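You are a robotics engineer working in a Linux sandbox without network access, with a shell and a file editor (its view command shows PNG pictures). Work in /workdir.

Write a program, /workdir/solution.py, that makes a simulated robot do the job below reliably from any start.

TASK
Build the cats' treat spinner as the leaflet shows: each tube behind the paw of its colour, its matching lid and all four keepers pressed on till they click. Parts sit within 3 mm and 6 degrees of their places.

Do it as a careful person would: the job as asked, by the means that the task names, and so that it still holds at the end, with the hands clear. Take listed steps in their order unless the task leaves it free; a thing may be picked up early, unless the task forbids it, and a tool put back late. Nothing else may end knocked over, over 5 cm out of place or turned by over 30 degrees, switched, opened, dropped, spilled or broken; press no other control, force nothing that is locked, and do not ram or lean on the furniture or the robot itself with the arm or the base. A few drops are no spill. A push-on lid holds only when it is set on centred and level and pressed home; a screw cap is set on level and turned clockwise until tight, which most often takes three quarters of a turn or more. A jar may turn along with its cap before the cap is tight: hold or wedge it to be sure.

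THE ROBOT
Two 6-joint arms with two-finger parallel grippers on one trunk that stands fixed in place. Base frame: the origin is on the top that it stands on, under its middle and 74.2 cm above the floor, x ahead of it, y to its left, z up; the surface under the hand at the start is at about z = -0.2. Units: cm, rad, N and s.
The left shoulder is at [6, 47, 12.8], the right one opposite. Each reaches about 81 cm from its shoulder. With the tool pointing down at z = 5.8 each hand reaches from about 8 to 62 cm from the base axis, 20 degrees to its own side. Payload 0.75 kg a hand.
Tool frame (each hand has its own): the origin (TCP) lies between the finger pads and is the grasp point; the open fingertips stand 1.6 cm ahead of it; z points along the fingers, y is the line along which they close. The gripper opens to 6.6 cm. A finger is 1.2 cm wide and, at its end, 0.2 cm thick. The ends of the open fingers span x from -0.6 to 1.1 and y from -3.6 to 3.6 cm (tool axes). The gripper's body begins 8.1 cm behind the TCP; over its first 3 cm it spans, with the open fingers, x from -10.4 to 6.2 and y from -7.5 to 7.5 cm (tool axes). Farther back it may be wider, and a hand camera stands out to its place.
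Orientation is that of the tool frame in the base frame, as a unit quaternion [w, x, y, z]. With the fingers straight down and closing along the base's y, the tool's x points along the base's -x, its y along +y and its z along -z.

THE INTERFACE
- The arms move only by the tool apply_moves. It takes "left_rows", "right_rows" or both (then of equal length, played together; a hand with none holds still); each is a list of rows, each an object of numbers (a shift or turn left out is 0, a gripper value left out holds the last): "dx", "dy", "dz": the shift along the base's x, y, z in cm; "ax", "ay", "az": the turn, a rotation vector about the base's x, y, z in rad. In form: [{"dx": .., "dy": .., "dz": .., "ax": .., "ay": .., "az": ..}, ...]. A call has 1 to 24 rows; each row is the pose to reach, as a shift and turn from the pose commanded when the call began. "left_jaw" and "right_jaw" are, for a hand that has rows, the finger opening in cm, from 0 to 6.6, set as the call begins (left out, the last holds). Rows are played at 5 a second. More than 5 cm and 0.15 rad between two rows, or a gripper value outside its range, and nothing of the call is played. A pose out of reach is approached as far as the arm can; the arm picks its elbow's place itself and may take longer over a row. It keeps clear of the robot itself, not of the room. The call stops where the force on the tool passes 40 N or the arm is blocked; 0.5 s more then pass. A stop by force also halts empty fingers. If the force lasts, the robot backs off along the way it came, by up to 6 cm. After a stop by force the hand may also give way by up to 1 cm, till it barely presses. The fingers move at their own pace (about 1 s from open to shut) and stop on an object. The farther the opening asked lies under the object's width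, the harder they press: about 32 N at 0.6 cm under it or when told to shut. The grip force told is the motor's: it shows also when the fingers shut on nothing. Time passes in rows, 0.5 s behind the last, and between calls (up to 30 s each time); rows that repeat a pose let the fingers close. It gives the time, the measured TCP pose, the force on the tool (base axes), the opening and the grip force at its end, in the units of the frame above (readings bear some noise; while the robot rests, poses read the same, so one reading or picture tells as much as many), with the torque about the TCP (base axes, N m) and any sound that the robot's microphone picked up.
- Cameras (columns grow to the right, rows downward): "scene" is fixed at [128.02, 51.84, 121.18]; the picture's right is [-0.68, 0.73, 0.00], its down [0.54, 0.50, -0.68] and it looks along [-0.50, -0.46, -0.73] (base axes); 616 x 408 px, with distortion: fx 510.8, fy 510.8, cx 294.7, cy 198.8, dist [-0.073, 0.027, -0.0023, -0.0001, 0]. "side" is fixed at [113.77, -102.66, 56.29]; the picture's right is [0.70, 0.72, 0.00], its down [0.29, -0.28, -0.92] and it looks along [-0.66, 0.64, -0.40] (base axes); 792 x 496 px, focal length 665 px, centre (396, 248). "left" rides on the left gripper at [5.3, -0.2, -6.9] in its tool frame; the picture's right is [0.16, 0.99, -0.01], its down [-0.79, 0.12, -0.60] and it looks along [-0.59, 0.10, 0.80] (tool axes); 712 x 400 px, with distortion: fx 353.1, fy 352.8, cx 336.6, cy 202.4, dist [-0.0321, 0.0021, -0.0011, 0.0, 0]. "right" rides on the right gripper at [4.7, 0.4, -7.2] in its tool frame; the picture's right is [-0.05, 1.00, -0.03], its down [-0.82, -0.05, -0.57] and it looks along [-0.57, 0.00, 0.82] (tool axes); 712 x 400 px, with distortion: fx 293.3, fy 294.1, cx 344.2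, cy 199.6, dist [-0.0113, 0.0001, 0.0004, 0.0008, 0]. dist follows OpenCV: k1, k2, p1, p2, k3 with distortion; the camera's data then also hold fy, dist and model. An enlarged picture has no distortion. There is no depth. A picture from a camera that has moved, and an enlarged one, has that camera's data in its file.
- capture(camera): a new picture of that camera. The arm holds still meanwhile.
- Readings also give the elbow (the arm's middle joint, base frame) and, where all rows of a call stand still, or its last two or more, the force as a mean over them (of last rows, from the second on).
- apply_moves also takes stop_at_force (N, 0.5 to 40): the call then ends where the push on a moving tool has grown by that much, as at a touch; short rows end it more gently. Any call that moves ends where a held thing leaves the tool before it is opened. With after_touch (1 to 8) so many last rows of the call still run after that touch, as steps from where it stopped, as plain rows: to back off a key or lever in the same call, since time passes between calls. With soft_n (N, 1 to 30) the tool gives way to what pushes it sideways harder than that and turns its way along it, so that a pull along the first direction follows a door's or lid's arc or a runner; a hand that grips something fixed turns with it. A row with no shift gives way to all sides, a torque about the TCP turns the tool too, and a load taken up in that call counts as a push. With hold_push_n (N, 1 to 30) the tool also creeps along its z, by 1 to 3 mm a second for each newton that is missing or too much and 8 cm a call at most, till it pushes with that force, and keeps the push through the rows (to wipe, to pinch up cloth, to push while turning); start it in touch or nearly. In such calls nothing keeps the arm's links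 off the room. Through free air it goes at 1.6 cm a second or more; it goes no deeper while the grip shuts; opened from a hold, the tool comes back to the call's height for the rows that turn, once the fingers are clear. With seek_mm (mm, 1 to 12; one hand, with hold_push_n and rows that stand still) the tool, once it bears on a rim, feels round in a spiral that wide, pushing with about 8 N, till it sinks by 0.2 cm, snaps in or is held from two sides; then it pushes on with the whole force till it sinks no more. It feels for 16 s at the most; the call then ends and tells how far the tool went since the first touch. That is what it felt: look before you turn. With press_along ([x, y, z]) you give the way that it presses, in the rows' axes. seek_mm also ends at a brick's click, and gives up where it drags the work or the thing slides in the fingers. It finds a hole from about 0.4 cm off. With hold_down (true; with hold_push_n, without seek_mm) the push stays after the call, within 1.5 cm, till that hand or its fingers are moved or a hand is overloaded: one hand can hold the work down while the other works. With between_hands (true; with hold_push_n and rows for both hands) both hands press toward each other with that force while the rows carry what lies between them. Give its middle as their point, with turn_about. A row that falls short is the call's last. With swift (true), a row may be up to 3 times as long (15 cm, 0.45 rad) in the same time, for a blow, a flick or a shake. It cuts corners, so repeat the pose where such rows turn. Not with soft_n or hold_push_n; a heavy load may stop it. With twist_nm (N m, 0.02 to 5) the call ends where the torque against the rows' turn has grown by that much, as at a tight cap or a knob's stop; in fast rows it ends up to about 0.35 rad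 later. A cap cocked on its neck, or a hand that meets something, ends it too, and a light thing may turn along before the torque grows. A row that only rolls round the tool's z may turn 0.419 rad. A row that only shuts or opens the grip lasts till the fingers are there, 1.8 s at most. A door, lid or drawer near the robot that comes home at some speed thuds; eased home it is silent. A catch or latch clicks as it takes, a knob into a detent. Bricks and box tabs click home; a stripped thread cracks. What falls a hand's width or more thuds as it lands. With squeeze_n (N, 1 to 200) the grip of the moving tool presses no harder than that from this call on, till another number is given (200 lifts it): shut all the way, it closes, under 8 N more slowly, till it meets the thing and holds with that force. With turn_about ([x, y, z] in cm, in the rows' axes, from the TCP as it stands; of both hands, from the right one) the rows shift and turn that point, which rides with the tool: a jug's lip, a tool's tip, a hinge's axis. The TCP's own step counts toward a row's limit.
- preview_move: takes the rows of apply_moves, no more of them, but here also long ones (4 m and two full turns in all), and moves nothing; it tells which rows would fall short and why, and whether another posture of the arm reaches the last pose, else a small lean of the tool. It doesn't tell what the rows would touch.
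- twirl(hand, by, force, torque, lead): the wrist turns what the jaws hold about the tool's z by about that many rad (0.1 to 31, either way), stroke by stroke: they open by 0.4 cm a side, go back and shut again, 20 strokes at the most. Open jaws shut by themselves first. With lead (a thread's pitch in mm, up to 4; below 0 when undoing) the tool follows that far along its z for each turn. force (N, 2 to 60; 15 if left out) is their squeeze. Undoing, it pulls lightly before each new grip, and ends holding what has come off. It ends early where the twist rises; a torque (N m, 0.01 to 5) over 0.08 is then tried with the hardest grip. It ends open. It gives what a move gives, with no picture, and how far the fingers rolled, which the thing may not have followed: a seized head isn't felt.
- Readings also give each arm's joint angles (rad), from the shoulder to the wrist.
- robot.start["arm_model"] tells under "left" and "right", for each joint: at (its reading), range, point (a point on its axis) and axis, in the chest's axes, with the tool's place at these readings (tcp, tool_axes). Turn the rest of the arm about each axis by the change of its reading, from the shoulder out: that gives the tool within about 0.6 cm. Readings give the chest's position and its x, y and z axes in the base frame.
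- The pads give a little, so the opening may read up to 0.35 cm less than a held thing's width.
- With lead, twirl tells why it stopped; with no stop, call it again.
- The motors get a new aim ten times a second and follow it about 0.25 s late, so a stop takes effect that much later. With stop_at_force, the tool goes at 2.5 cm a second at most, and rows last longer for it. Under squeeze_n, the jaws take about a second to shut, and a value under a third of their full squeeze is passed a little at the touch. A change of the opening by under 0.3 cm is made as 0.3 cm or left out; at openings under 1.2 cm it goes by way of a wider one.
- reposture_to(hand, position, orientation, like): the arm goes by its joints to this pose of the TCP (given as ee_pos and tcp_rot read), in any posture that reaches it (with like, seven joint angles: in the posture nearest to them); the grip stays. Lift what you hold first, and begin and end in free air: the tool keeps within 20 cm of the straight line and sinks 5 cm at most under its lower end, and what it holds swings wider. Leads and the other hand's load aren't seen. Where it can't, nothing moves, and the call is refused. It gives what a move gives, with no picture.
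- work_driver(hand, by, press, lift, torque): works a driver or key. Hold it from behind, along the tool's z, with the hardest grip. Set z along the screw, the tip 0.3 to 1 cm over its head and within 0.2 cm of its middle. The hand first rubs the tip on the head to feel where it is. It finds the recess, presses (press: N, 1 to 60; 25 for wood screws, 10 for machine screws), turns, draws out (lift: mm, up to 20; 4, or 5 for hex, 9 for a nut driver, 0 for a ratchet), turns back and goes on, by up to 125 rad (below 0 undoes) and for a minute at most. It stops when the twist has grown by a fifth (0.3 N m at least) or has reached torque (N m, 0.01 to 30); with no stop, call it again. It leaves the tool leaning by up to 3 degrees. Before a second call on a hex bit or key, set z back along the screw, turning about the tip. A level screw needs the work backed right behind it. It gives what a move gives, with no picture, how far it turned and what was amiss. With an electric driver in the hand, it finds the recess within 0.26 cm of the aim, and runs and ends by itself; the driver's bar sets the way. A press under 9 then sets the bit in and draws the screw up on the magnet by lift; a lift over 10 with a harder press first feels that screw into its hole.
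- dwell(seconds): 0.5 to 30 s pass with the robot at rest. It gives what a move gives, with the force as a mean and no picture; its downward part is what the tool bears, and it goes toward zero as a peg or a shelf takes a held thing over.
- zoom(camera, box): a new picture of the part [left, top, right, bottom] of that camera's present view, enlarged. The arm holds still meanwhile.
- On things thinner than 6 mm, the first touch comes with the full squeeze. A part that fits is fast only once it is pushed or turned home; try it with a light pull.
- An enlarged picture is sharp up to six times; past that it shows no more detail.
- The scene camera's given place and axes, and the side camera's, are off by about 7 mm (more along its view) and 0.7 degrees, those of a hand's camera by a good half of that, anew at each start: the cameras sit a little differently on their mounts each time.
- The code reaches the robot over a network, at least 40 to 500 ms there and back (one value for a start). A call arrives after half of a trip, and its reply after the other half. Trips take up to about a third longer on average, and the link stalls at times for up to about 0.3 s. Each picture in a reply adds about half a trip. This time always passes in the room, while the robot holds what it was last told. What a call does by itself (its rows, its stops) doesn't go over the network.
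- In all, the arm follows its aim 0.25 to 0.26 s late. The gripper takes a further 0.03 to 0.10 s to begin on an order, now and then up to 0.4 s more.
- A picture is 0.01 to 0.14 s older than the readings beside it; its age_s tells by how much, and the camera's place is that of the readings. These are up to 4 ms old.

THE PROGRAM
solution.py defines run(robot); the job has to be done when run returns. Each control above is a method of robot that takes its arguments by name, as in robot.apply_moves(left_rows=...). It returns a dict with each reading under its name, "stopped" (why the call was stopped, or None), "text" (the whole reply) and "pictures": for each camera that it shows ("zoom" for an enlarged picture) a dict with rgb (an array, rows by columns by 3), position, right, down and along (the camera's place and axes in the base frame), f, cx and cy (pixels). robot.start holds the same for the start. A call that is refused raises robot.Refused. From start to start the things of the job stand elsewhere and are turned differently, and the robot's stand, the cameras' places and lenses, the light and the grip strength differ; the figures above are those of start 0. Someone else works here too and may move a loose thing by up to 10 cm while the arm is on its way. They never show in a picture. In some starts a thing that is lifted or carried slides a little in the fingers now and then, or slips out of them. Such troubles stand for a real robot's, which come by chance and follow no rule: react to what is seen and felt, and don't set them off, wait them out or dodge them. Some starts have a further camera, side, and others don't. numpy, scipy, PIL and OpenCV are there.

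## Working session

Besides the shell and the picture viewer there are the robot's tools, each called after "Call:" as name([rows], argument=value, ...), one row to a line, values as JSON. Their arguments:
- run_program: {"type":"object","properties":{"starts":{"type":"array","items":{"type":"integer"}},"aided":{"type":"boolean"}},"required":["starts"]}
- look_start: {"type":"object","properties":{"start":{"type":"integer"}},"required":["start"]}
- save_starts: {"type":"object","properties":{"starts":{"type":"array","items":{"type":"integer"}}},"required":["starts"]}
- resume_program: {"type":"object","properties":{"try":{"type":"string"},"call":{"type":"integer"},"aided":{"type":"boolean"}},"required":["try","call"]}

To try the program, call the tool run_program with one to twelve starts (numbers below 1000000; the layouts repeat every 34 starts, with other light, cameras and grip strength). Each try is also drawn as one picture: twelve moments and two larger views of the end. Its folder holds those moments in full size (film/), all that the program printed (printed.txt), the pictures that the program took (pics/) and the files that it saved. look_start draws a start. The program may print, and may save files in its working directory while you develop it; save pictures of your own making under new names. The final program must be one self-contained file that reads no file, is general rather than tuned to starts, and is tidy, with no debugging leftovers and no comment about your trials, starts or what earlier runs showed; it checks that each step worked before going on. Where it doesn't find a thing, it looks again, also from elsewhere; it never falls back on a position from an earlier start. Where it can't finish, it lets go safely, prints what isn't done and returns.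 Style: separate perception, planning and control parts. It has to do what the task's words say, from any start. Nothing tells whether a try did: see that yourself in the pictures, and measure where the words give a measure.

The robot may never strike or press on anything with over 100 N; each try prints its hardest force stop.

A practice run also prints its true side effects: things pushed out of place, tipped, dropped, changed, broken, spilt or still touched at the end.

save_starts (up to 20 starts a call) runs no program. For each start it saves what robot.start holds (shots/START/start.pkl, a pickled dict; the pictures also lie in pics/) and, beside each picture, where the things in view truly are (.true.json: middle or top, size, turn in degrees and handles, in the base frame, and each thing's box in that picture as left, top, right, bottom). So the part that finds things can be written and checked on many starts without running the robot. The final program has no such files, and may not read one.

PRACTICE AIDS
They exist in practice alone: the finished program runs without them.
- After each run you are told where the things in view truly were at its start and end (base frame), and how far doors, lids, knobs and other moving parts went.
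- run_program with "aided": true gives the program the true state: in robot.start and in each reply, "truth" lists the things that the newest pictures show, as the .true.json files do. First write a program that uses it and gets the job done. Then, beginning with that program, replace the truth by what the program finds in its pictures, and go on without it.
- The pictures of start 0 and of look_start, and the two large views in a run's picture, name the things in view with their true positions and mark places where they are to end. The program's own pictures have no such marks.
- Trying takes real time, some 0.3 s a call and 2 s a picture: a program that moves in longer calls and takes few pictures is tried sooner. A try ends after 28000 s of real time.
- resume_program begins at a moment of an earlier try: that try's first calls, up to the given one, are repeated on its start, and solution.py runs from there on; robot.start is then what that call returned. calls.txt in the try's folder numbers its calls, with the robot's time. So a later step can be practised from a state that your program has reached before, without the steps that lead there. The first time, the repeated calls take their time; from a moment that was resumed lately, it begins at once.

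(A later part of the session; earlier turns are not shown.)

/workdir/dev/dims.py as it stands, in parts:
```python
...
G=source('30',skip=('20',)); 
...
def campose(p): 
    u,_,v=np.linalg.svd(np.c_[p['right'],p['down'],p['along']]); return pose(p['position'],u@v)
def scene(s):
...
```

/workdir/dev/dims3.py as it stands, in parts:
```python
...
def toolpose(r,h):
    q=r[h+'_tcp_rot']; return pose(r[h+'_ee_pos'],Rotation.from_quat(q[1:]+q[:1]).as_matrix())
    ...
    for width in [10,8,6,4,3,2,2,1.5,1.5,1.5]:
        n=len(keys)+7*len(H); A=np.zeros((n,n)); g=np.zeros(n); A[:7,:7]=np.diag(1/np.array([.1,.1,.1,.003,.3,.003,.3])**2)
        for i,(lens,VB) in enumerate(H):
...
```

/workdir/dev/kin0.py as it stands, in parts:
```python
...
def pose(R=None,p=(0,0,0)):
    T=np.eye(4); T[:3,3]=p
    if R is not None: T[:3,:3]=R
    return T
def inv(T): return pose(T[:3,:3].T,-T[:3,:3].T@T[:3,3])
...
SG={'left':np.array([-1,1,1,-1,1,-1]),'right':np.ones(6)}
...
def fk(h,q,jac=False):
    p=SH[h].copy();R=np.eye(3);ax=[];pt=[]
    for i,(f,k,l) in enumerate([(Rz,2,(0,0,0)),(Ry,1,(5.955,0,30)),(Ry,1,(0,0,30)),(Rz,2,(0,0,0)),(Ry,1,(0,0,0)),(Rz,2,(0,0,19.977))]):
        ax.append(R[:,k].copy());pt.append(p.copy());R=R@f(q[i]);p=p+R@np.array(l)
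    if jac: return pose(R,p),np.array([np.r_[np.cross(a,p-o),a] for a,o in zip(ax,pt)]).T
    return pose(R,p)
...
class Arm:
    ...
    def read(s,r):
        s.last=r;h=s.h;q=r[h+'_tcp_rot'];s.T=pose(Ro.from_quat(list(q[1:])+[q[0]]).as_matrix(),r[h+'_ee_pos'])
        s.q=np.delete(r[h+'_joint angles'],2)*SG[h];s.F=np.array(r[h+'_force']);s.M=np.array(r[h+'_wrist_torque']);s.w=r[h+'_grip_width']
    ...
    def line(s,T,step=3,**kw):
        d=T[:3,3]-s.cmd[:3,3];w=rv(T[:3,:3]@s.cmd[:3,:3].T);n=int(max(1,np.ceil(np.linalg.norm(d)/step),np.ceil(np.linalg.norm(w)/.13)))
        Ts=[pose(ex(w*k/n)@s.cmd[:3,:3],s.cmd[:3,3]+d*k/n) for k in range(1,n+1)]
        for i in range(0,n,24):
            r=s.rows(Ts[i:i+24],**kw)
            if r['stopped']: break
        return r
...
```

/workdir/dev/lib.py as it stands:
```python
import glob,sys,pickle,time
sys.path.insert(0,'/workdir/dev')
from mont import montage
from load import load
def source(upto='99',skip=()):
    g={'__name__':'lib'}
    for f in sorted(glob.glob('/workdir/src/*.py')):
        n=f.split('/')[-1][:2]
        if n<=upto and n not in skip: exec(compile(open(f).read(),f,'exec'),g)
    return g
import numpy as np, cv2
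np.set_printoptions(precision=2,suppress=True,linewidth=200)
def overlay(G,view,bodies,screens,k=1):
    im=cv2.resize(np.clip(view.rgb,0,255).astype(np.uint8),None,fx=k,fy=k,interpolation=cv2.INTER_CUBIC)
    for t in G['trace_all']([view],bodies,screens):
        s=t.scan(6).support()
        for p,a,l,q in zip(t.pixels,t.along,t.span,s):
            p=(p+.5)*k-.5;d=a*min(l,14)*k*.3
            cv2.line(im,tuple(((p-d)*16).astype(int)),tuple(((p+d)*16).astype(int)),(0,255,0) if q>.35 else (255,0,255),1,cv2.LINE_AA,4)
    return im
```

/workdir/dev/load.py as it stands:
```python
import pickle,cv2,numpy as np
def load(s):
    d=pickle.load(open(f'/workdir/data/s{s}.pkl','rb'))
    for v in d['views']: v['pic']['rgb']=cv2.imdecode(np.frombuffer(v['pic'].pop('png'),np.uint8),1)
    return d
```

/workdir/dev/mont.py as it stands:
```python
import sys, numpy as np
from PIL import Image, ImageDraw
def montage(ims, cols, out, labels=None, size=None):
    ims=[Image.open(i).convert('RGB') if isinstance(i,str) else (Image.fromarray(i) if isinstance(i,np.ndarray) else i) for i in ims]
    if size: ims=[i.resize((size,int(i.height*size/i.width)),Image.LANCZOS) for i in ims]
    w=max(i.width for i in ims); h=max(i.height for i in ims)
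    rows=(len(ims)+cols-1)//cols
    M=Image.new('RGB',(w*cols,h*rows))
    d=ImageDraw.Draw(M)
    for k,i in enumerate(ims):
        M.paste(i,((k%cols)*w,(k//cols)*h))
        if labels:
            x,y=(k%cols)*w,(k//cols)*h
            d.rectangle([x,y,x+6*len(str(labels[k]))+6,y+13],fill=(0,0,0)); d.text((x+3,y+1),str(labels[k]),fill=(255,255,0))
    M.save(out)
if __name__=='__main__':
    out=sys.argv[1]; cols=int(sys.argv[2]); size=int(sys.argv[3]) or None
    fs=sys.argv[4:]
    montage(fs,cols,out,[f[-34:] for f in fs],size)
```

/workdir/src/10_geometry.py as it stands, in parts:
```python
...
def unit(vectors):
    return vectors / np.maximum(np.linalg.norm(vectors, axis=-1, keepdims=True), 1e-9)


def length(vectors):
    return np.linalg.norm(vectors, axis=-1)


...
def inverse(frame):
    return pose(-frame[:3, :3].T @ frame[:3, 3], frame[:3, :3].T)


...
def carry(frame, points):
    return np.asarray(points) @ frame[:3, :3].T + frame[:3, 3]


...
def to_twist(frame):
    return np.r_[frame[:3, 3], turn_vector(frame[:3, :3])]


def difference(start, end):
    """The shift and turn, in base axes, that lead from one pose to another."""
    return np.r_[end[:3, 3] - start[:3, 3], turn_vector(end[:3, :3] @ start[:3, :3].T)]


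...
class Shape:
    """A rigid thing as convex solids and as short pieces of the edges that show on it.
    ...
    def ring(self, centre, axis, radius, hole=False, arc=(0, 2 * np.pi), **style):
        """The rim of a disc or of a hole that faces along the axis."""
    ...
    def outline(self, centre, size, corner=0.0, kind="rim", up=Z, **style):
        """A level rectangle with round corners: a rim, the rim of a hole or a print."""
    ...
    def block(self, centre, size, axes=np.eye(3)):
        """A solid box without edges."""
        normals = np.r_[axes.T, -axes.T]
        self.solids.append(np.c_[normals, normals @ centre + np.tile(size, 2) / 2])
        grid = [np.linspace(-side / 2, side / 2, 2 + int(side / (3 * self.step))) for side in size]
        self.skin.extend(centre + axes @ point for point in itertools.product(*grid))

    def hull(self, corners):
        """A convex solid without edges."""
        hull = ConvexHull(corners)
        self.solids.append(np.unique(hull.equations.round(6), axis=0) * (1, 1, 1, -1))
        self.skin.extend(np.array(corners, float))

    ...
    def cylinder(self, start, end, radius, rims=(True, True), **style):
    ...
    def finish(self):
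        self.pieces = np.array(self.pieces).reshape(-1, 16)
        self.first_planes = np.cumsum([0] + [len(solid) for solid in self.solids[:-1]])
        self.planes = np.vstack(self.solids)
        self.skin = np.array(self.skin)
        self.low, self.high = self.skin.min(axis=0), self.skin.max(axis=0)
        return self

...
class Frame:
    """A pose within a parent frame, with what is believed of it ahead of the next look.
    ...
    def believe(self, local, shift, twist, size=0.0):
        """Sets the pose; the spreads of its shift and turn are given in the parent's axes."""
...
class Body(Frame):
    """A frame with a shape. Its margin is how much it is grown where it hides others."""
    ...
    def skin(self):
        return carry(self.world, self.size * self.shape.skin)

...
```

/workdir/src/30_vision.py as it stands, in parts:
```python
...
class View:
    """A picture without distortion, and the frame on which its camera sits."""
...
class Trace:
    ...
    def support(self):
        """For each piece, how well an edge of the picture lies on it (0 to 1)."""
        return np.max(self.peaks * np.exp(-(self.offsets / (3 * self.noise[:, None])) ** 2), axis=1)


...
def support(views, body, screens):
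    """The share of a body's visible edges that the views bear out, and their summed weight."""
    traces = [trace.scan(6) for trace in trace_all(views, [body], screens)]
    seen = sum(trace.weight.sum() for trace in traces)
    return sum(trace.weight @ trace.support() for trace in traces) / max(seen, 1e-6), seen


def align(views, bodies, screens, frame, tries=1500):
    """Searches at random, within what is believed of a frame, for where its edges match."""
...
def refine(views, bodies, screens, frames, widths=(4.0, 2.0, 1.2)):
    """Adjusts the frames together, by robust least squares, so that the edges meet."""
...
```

View /workdir/view/m1.png

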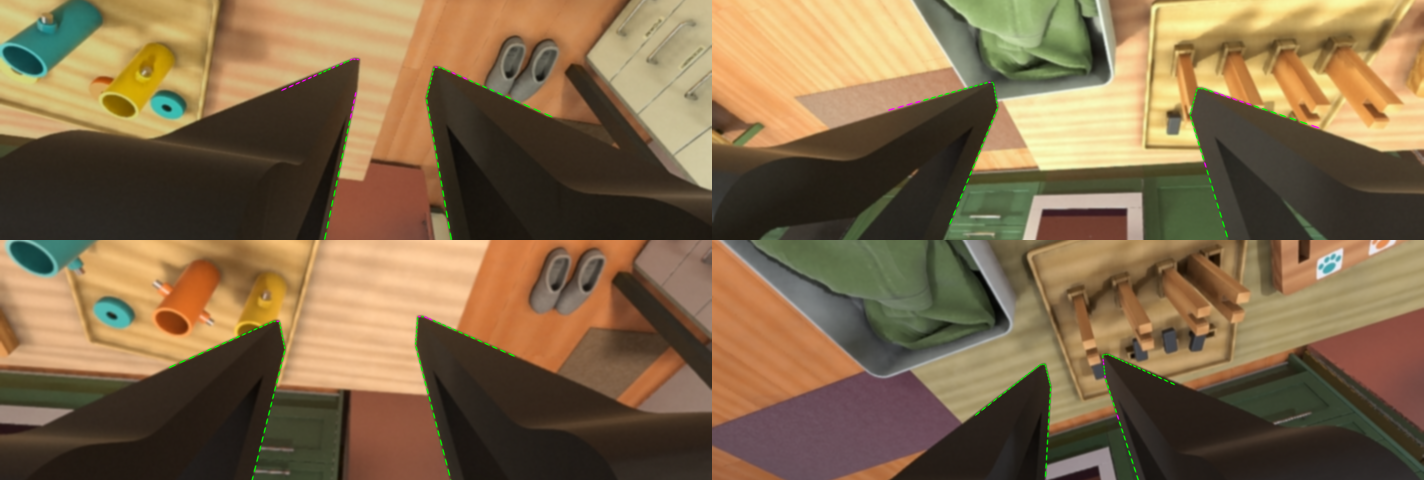

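```bash
cd /workdir/dev; sed -i 's/\[.1,.1,.1,.003,.3,.003,.3\]/[.1,.1,.1,.2,.3,.2,.3]/' dims3.py; python3 dims3.py | cut -c1-120 | head -7
cat > ../src/20_shapes.py <<'E'
# ======================================================================================
# The things: their shapes at size 1 (the kit's true size is measured on the board)
# ======================================================================================

COLOURS = ("teal", "orange", "yellow")
TONES = ("any", "dark", "pale", "wood") + COLOURS
HUES = {  # middle of the hue and half its width in degrees, least saturation
    "wood": (30, 22, 0.25), "teal": (180, 28, 0.35), "orange": (20, 14, 0.45),
    "yellow": (55, 13, 0.45)}

BOARD_SIZE, BOARD_TOP, SOCKET_FLOOR, PITCH, PAW_ROW = (27.0, 13.0), 2.6, 0.6, 7.0, -4.28
UPRIGHT_SIZE, SLOT_WIDTH, SLOT_DEPTH = (1.4, 3.6, 13.0), 0.95, 2.8
TUBE_RADIUS, TUBE_HEIGHT, AXLE_HEIGHT, PIN_RADIUS = 1.85, 10.0, 6.6, 0.4
CAP_SIZE, TONGUE_SIZE = (2.0, 4.2, 1.3), (1.2, 0.84, 1.6)
LID_RADIUS, LID_HEIGHT, LID_DEPTH = 2.23, 1.3, 0.95
TRAY_FLOOR = 0.53


def board_shape():
    shape = Shape("wood", 0.6)
    for cut in ((0, 2, 0), (2, 0, 0), (0.8, 0.8, 0)):
        shape.block(Z * BOARD_TOP / 2, np.r_[BOARD_SIZE, BOARD_TOP] - cut)
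    shape.outline(Z * BOARD_TOP, BOARD_SIZE, 1.3)
    for k in range(4):
        shape.outline(((k - 1.5) * PITCH, 0, BOARD_TOP), (1.5, 3.67), kind="hole", step=0.45)
    for k in range(3):
        shape.outline(((k - 1) * PITCH, PAW_ROW, BOARD_TOP + 0.02), (3.46, 3.46), 0.4,
                      kind="print", tone="pale")
    return shape.finish()


def upright_shape():
    """The origin is under the foot; x runs through the slot."""
    shape = Shape("wood", 0.45)
    thick, wide, high = UPRIGHT_SIZE
    floor, bevel, prong = high - SLOT_DEPTH, 0.18, (wide - SLOT_WIDTH) / 2
    shape.block(Z * floor / 2, (thick, wide, floor))
    shape.outline((0, 0, 0), (thick, wide), up=-Z)
    for face in (X, -X):
        bottom = face * thick / 2 + Z * floor
        shape.line(bottom - Y * SLOT_WIDTH / 2, bottom + Y * SLOT_WIDTH / 2, (face, Z), step=0.3)
    for end in (Y, -Y):
        shape.block(end * (wide - prong) / 2 + Z * (floor + SLOT_DEPTH / 2 - 0.05),
                    (thick, prong, SLOT_DEPTH - 0.1))
        outer, inner = end * wide / 2 + Z * high, end * (SLOT_WIDTH / 2 + bevel) + Z * high
        shape.line(outer - X * thick / 2, outer + X * thick / 2, (end, Z), step=0.3)
        shape.line(inner - X * thick / 2, inner + X * thick / 2, (Z, unit(Z - end)), weight=0.5)
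        for face in (X, -X):
            corner = face * (thick / 2 - 0.05) + end * (wide / 2 - 0.05)
            shape.line(corner, corner + Z * high, (face, end), radius=0.05)
            cheek = face * thick / 2 + end * SLOT_WIDTH / 2
            shape.line(cheek + Z * floor, cheek + Z * (high - bevel), (face, -end))
            shape.line(inner + face * thick / 2, outer + face * thick / 2, (face, Z), step=0.3)
    return shape.finish()


def tube_shape(colour):
    """The origin is in the middle of the axle, which runs along x."""
    shape = Shape(colour, 0.45)
    mouth = Z * (TUBE_HEIGHT - AXLE_HEIGHT)
    shape.cylinder(-Z * AXLE_HEIGHT, mouth, TUBE_RADIUS)
    shape.ring(mouth, Z, 1.55, hole=True)
    shape.step = 0.28
    for out in (X, -X):
        shape.cylinder(out * TUBE_RADIUS, out * 2.65, 0.7, (False, True))
        shape.cylinder(out * 2.65, out * 3.45, PIN_RADIUS, (False, True), tone="any")
    return shape.finish()


def keeper_shape():
    """The origin is where the tongue leaves the cap; y runs along the cap."""
    shape = Shape("dark", 0.3)
    shape.box(Z * CAP_SIZE[2] / 2, CAP_SIZE, 0.32)
    shape.box(-Z * (TONGUE_SIZE[2] / 2 - 0.15), np.add(TONGUE_SIZE, 0.3 * Z), 0.2)
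    return shape.finish()


def lid_shape(colour):
    """The origin is in the middle of the open underside."""
    shape = Shape(colour, 0.4)
    shape.cylinder((0, 0, 0), Z * (LID_HEIGHT - 0.08), LID_RADIUS, (False, False))
    shape.ring(Z * 0.02, -Z, LID_RADIUS - 0.05)
    shape.ring(Z * (LID_HEIGHT - 0.02), Z, LID_RADIUS - 0.05)
    shape.ring(Z * LID_HEIGHT, Z, 0.63, hole=True)
    shape.ring(Z * 0, -Z, 1.98, hole=True)
    return shape.finish()


def tray_shape(side, holders):
    shape = Shape("wood", 1.2)
    shape.block(Z * (TRAY_FLOOR - 0.1) / 2, (side - 0.3, side - 0.3, TRAY_FLOOR - 0.1))
    for out in (X, Y, -X, -Y):
        along = np.cross(Z, out)
        crest, half = out * (side / 2 - 0.28) + Z * 1.2, along * (side / 2 - 1)
        shape.block(out * (side / 2 - 0.28) + Z * 0.7, np.abs(0.4 * out + side * along) + Z * 1.4)
        for face in (out, -out):
            shape.line(crest - half, crest + half, (Z, face), radius=0.28, weight=0.25)
    if holders:
        for y in (-9.6, -3.2, 3.2, 9.6):
            for x, size in ((-5.55, (4.6, 2.4, 1.8)), (5.97, (1.9, 2.2, 1.6))):
                shape.box(np.array([x, y, 0.5 + size[2] / 2]), size, 0.1, weight=0.25)
    return shape.finish()


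def leaflet_shape():
    """The origin is under the middle of the front edge; the leaflet faces along x."""
    shape = Shape("pale", 2.0)
    rise = np.array([-12.6, 0, 25.2])
    up, front = unit(rise), unit(np.cross(Y, rise))
    shape.block(rise / 2 - 0.25 * front, (0.5, 40, length(rise)), np.c_[front, Y, up])
    shape.block(np.array([-9.2, 0, 0.1]), (18.4, 40, 0.2))
    shape.line(rise - 20 * Y, rise + 20 * Y, (front, 0.01 * up - front))
    shape.line(0.2 * Z - 20 * Y, 0.2 * Z + 20 * Y, (front, -0.01 * up - front))
    for out in (Y, -Y):
        shape.line(20 * out, 20 * out + rise, (front, 0.01 * out - front))
    return shape.finish()


def basket_shape():
    shape = Shape("pale", 2.0)
    shape.block(Z * 5.5, (31, 23, 11))
    shape.outline(Z * 11, (31, 23), 2.5, kind="print")
    shape.outline(Z * 0.3, (31.2, 23.2), 2.5, up=-Z, radius=0.0, weight=0.5)
    return shape.finish()


FINGER_TIP = 1.6
WIDEST = 6.6


def finger_shape(side):
    """In tool axes, with the origin moved along y to the fingertip's inner face."""
    shape = Shape("dark", 0.25)
    mirror = np.array([1, side, 1])
    sections = ((FINGER_TIP, 0.5, -0.5, 0.0, 0.18), (-3.4, 2.05, -2.2, 0.5, 2.4),
                (-4.9, 2.85, -2.8, 0.65, 2.8), (-6.1, 2.7, -2.8, 0.75, 2.85),
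                (-7.6, 2.1, -2.1, 0.75, 2.85))
    loops = [np.array([(x, y, z) for x in (near, far) for y in (inner, outer)]) * mirror
             for z, near, far, inner, outer in sections]
    for front, back in zip(loops, loops[1:]):
        shape.hull(np.r_[front, back])
    shape.skin.extend(np.linspace(loops[0], loops[1], 7)[1:-1].reshape(-1, 3))
    near_in, near_out, far_in, _ = loops[0]
    shape.line(near_out, mirror * (1.55, 1.55, -1.9), (unit(X + 0.3 * Z), unit(side * Y + 0.45 * Z)))
    shape.line(far_in, mirror * (-1.85, 0.4, -2.5), (unit(0.3 * Z - X), -side * Y))
    shape.line(far_in, near_in, (Z, -side * Y), step=0.15)
    shape.line(near_in, near_out, (Z, X), step=0.1)
    return shape.finish()


def palm_shape(lens):
    """The rail, the housings, the wrist and the hand camera behind its lens, in tool axes."""
    shape = Shape("dark", 0.55)
    for centre, size in (((0, 0, -9.1), (4.4, 15, 3)), ((-0.6, 0, -12.2), (6, 5.4, 4)),
                         ((-7, 0, -12), (7, 5.4, 4.4)), ((0, 0, -18), (5.4, 5.6, 8))):
        shape.block(np.array(centre, float), size)
    shape.block(carry(lens, -1.45 * Z), (1.7, 1.7, 1.7), lens[:3, :3])
    return shape.finish()
E
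cat > armerr.py <<'E'
from dims3 import *
import kin0
exec(open('../src/20_shapes.py').read(),G); globals().update({k:G[k] for k in('finger_shape','palm_shape','tray_shape')})
mounts=pickle.load(open('/workdir/data/mounts.pkl','rb')); out=[]; ims=[]
for si,s in enumerate([7,3,35,107,1015,2022]):
    d=load(s); views,bodies,cams=scene(s)
    for hi,h in enumerate(('left','right')):
        E=np.eye(4); first=True
        for v in d['views']:
            if v['tag']!='look' or v['cam']!=h: continue
            Tr=toolpose(v['read'],h); F=Frame(); 
            lens=inverse(Tr)@campose(v['pic'])@mounts[2*si+hi]
            V=View(h,v['pic'],F,lens); fing=[Body('f',finger_shape(sg),pose(Y*sg*3.3),F,margin=.08) for sg in(1,-1)]
            F.believe(Tr,.5,.05); t0=time.time()
            align([V],bodies,bodies+fing,F); refine([V],bodies,bodies+fing,[F],(6,)); refine([V],bodies,bodies+fing,[F])
            S=np.array([support([V],b,bodies+fing) for b in bodies]); q=S[:,0]@S[:,1]/S[:,1].sum()
            e=to_twist(inverse(Tr)@F.local); qq=np.delete(v['read'][h+'_joint angles'],2)*kin0.SG[h]
            J=kin0.fk(h,qq,True)[1]
            if si<2: print(s,h,round(q,2),int(S[:,1].sum()),F.local[:3,3]-Tr[:3,3],e[3:]/DEG,'dq',np.linalg.solve(J,difference(Tr,F.local))/DEG,round(time.time()-t0,2))
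            out.append((s,h,q,qq,Tr,F.local.copy(),F.fitted_cov[:6,:6]))
            if q<.5: ims.append(overlay(G,V,bodies,bodies+fing))
pickle.dump(out,open('/workdir/data/armerr.pkl','wb')); print(len(ims),len(out))
montage(ims[:6],3,'/workdir/view/m1.png',None,600)
E
python3 armerr.py
```

```text
{'tx': 0.494, 'ty': 0.0, 'th': 0.147, 'ox': 1.51, 'oy': 2.351, 'ix': -2.981, 'iy': 0.683}
[-0.48 -0.17  0.33] [ 0.09 -0.05  0.16] [0.71, 0.55, 0.83, 0.67, 0.78, 0.82]
[-0.1  -0.   -0.14] [-0.1  -0.54  0.26] [0.41, 0.59, 0.57, 0.74, 0.71, 0.77]
[-0.44  0.35  0.71] [-0.21  0.47  0.16] [0.99, 0.99, 0.99, 0.98, 0.99, 0.96]
[-0.8   0.2   0.36] [ 0.08 -0.25  0.17] [0.96, 0.95, 0.86, 0.99, 0.93, 0.98]
[-0.03  0.5   0.23] [-0.11  0.01  0.32] [0.51, 0.66, 0.66, 0.83, 0.72, 0.81]
[-0.29  0.15 -0.16] [-0.25  0.06 -0.3 ] [0.93, 0.93, 0.89, 0.98, 0.86, 0.95]
7 left 0.53 419 [-0.27  0.47  0.02] [-4.12 -0.06  2.81] dq [-1.69  0.01 -0.08  3.89  1.41  1.19] 0.12
7 left 0.52 1052 [-0.25  0.49 -0.17] [-0.03  4.47  3.33] dq [-1.35  0.8  -1.41  4.17  2.51  0.87] 0.24
7 left 0.52 462 [0.41 0.14 0.52] [-2.56 -1.91  3.3 ] dq [-0.66  1.77 -3.4   2.61  3.61  2.72] 0.12
7 left 0.66 313 [-0.11  0.28 -0.48] [-3.83  1.57  2.76] dq [-1.47  0.43  0.01  4.14  0.91  1.12] 0.13
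7 left 0.59 615 [-0.2   0.41 -0.54] [-0.37  4.57  3.44] dq [-1.13  0.92 -1.76  4.45  2.64  0.95] 0.15
7 left 0.68 268 [-0.24  0.22 -0.31] [-3.37 -1.39  2.24] dq [-1.31  0.05  0.86  3.77  0.58  1.05] 0.11
7 left 0.51 200 [-0.41 -0.   -0.56] [0.06 2.93 5.24] dq [-0.52  0.64 -1.23  3.3   3.13  1.89] 0.1
7 left 0.36 477 [-1.26  0.52 -0.73] [1.35 4.84 5.14] dq [-0.66 -0.93  0.3   7.47  2.23 -1.22] 0.13
7 right 0.72 381 [-0.54  0.15  0.03] [ 1.83 -2.36  1.95] dq [ 1.74 -2.28  2.63 -2.28 -2.25  3.3 ] 0.14
7 right 0.67 434 [-0.34  0.39  0.19] [-0.52 -2.85  1.29] dq [ 2.07 -1.73  1.94 -2.34 -1.76  3.62] 0.14
7 right 0.63 872 [-0.34 -0.36 -0.02] [2.33 1.51 1.42] dq [ 0.65 -1.6   1.78 -2.37 -1.8   2.13] 0.22
7 right 0.65 395 [-0.3   0.08 -0.12] [ 2.49 -1.11  1.52] dq [ 1.29 -1.91  3.06 -2.23 -2.88  2.56] 0.15
7 right 0.58 599 [-0.12 -0.07 -0.37] [2.14 1.32 0.65] dq [ 0.95 -1.22  2.08 -2.27 -2.53  1.7 ] 0.14
7 right 0.64 649 [-0.51  0.69  0.06] [ 0.13 -2.61  1.58] dq [ 1.83 -1.16  2.36 -2.35 -2.37  3.58] 0.17
7 right 0.62 517 [-0.65 -0.16  0.43] [ 1.57 -0.48 -0.15] dq [ 1.03 -1.82  1.67 -3.11 -1.35  3.13] 0.14
7 right 0.63 506 [-0.26 -0.36 -0.19] [0.9  1.87 0.42] dq [ 0.32 -0.99  0.92 -2.53 -0.78  2.12] 0.13
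3 left 0.63 523 [-0.51  0.07  0.61] [2.62 3.29 0.36] dq [ 1.64  0.64 -1.92 -3.6   3.5   1.77] 0.14
3 left 0.61 872 [-0.08  0.29  0.4 ] [ 3.   -2.13 -0.24] dq [ 2.3   0.64 -1.1  -3.67  2.51  2.62] 0.21
3 left 0.64 435 [-0.47  0.26 -0.09] [-0.59  3.79  0.09] dq [ 1.35  0.15 -0.5  -3.53  1.8   1.62] 0.13
3 left 0.74 442 [-0.3   0.73  0.1 ] [3.58 1.43 0.35] dq [ 1.86 -0.36  0.29 -3.82  1.72  2.21] 0.15
3 left 0.61 576 [0.18 0.71 0.36] [ 3.17 -1.83 -0.23] dq [ 2.11  0.72 -1.3  -3.84  2.84  2.35] 0.15
3 left 0.77 315 [-0.15  0.84 -0.25] [1.6  3.65 1.1 ] dq [ 1.71 -8.15 15.91 -4.44 -6.07  0.05] 0.1
3 left 0.65 230 [ 0.3   0.82 -0.2 ] [ 1.82  0.89 -2.47] dq [ 1.98  0.08 -0.12 -5.04  2.09  3.28] 0.1
3 left 0.64 367 [0.92 0.68 0.52] [ 2.05 -1.91 -1.68] dq [ 2.2   1.12 -1.79 -3.6   3.53  1.87] 0.12
3 right 0.67 478 [-0.28 -0.08  0.09] [ 1.7  -1.01 -1.64] dq [ 1.03 -0.99  0.98 -1.89 -0.66 -0.95] 0.13
3 right 0.71 293 [-0.16  0.27  0.26] [ 0.36 -1.83 -2.15] dq [ 1.59 -0.64  0.49 -1.95 -0.24 -0.36] 0.1
3 right 0.71 530 [-0.14 -0.44  0.01] [ 1.4   1.63 -2.01] dq [ 0.39 -0.6   0.51 -2.07 -0.6  -1.58] 0.17
3 right 0.73 224 [-0.33  0.01  0.12] [ 2.25 -0.13 -1.75] dq [ 1.23 -1.16  1.43 -2.25 -1.03 -0.76] 0.11
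3 right 0.62 635 [-0.06 -0.14 -0.24] [ 1.26  1.58 -2.2 ] dq [ 0.72 -0.55  0.78 -2.11 -0.95 -1.24] 0.15
3 right 0.74 230 [-0.29  0.31  0.17] [ 0.49 -1.65 -2.02] dq [ 1.14 -0.56  0.95 -1.79 -0.89 -0.83] 0.1
3 right 0.67 468 [-0.35  0.19 -0.39] [ 0.96 -0.3  -3.43] dq [ 0.98 -0.54  1.58 -1.58 -2.07 -1.69] 0.14
3 right 0.58 400 [-0.41 -0.12 -0.37] [ 0.61  1.88 -2.7 ] dq [ 0.58 -0.83  1.01 -2.32 -0.84 -1.23] 0.11
5 96
```

```bash
cd /workdir; python3 - <<'E'
p='src/20_shapes.py'; s=open(p).read()
a=s.index('    sections = ((FINGER_TIP'); b=s.index('    shape.line(far_in, near_in')
s=s[:a]+'''    sections = (  # z, then x near the camera, x away from it and y of the inner and outer face
        (FINGER_TIP, (0.5, -0.5, 0.0), (0.5, -0.5, 0.15)),
        (-3.4, (2.05, -2.33, 0.5), (1.52, -2.0, 2.35)),
        (-4.9, (2.85, -2.85, 0.65), (2.75, -2.8, 2.8)),
        (-6.1, (2.8, -2.85, 0.75), (2.8, -2.85, 2.85)),
        (-7.6, (2.1, -2.1, 0.75), (2.1, -2.1, 2.85)))
    loops = [np.array([(face[k], face[2], z) for k in (0, 1) for face in faces]) * mirror
             for z, *faces in sections]
    for front, back in zip(loops, loops[1:]):
        shape.hull(np.r_[front, back])
    between = np.linspace(loops[0], loops[1], 7)
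    shape.skin.extend(between[1:-1].reshape(-1, 3))
    near_in, near_out, far_in, _ = loops[0]
    shape.line(near_out, between[4, 1], (unit(X + 0.3 * Z), unit(side * Y + 0.45 * Z)))
    shape.line(far_in, between[5, 2], (unit(0.3 * Z - X), -side * Y))
'''+s[b:]
open(p,'w').write(s)
E
cd dev; cat > armfit.py <<'E'
from lib import *
import kin0
G=source('10'); difference=G['difference']
out=pickle.load(open('/workdir/data/armerr.pkl','rb'))
def feats(h,q):
    T,J=kin0.fk(h,q,True); R=T[:3,:3]; p=T[:3,3]-np.array([50,0,10]); F={}
    F['off']=J; I=np.eye(3)
    F['base']=np.r_[I,0*I]; F['brot']=np.r_[np.cross(I,p).T,I]; F['tool']=np.r_[R,0*I]; F['trot']=np.r_[0*I,R]
    c=-12*R[:,2]; g=-(J[2]+np.cross(J[3:].T,c)[:,2])/np.array([1,40,30,8,8,8])
    F['grav']=J*g; F['lash']=(J*np.tanh(g*8))[:,3:5]; F['gain']=J*(q-np.array([.5 if h=='right' else -.5,.6,.8,0,1.5,0]))
    return F
sets={}
for s,h,qual,q,Tr,T,C in out:
    if qual<.45: continue
    B=np.kron(np.eye(2),T[:3,:3]); sets.setdefault((s,h),[]).append((feats(h,q),difference(Tr,T),B@C@B.T*4))
names=['off','base','brot','tool','trot','grav','lash','gain','np','nr','offw']
def nll(x,loo=False):
    sg=dict(zip(names,np.exp(x))); tot=0; res=[]
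    for k,L in sets.items():
        A=np.vstack([np.hstack([f[n]*sg[n] for n in names[:8]]+[f['off'][:,3:]*sg['offw']]) for f,_,_ in L]); y=np.concatenate([e for _,e,_ in L]); K=A@A.T
        for i,(_,_,C) in enumerate(L): K[6*i:6*i+6,6*i:6*i+6]+=C+np.diag([sg['np']]*3+[sg['nr']]*3)**2
        tot+=.5*y@np.linalg.solve(K,y)+.5*np.linalg.slogdet(K)[1]
        if loo:
            Ki=np.linalg.inv(K); a=Ki@y
            for i in range(len(L)): res.append(np.linalg.solve(Ki[6*i:6*i+6,6*i:6*i+6],a[6*i:6*i+6]))
    return np.array(res) if loo else tot
from scipy.optimize import minimize
r=minimize(nll,np.log([.02,1,.005,.1,.005,.01,.005,.005,.05,.003,.02]),method='L-BFGS-B',bounds=[(-9,2)]*11)
print(dict(zip(names,np.exp(r.x).round(4))))
R=nll(r.x,True); print('loo rms',np.sqrt((R**2).mean(0))*[1,1,1,57,57,57],'max',np.abs(R).max(0)*[1,1,1,57,57,57])
E
python3 armerr.py | tail -1; python3 armfit.py
```

```text
6 96
{'off': np.float64(0.0071), 'base': np.float64(0.3318), 'brot': np.float64(0.0042), 'tool': np.float64(0.1961), 'trot': np.float64(0.0028), 'grav': np.float64(0.0001), 'lash': np.float64(0.001), 'gain': np.float64(0.0001), 'np': np.float64(0.0339), 'nr': np.float64(0.0001), 'offw': np.float64(0.0354)}
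loo rms [0.15 0.13 0.15 0.16 0.3  0.15] max [0.63 0.58 0.51 0.57 1.07 0.64]
```

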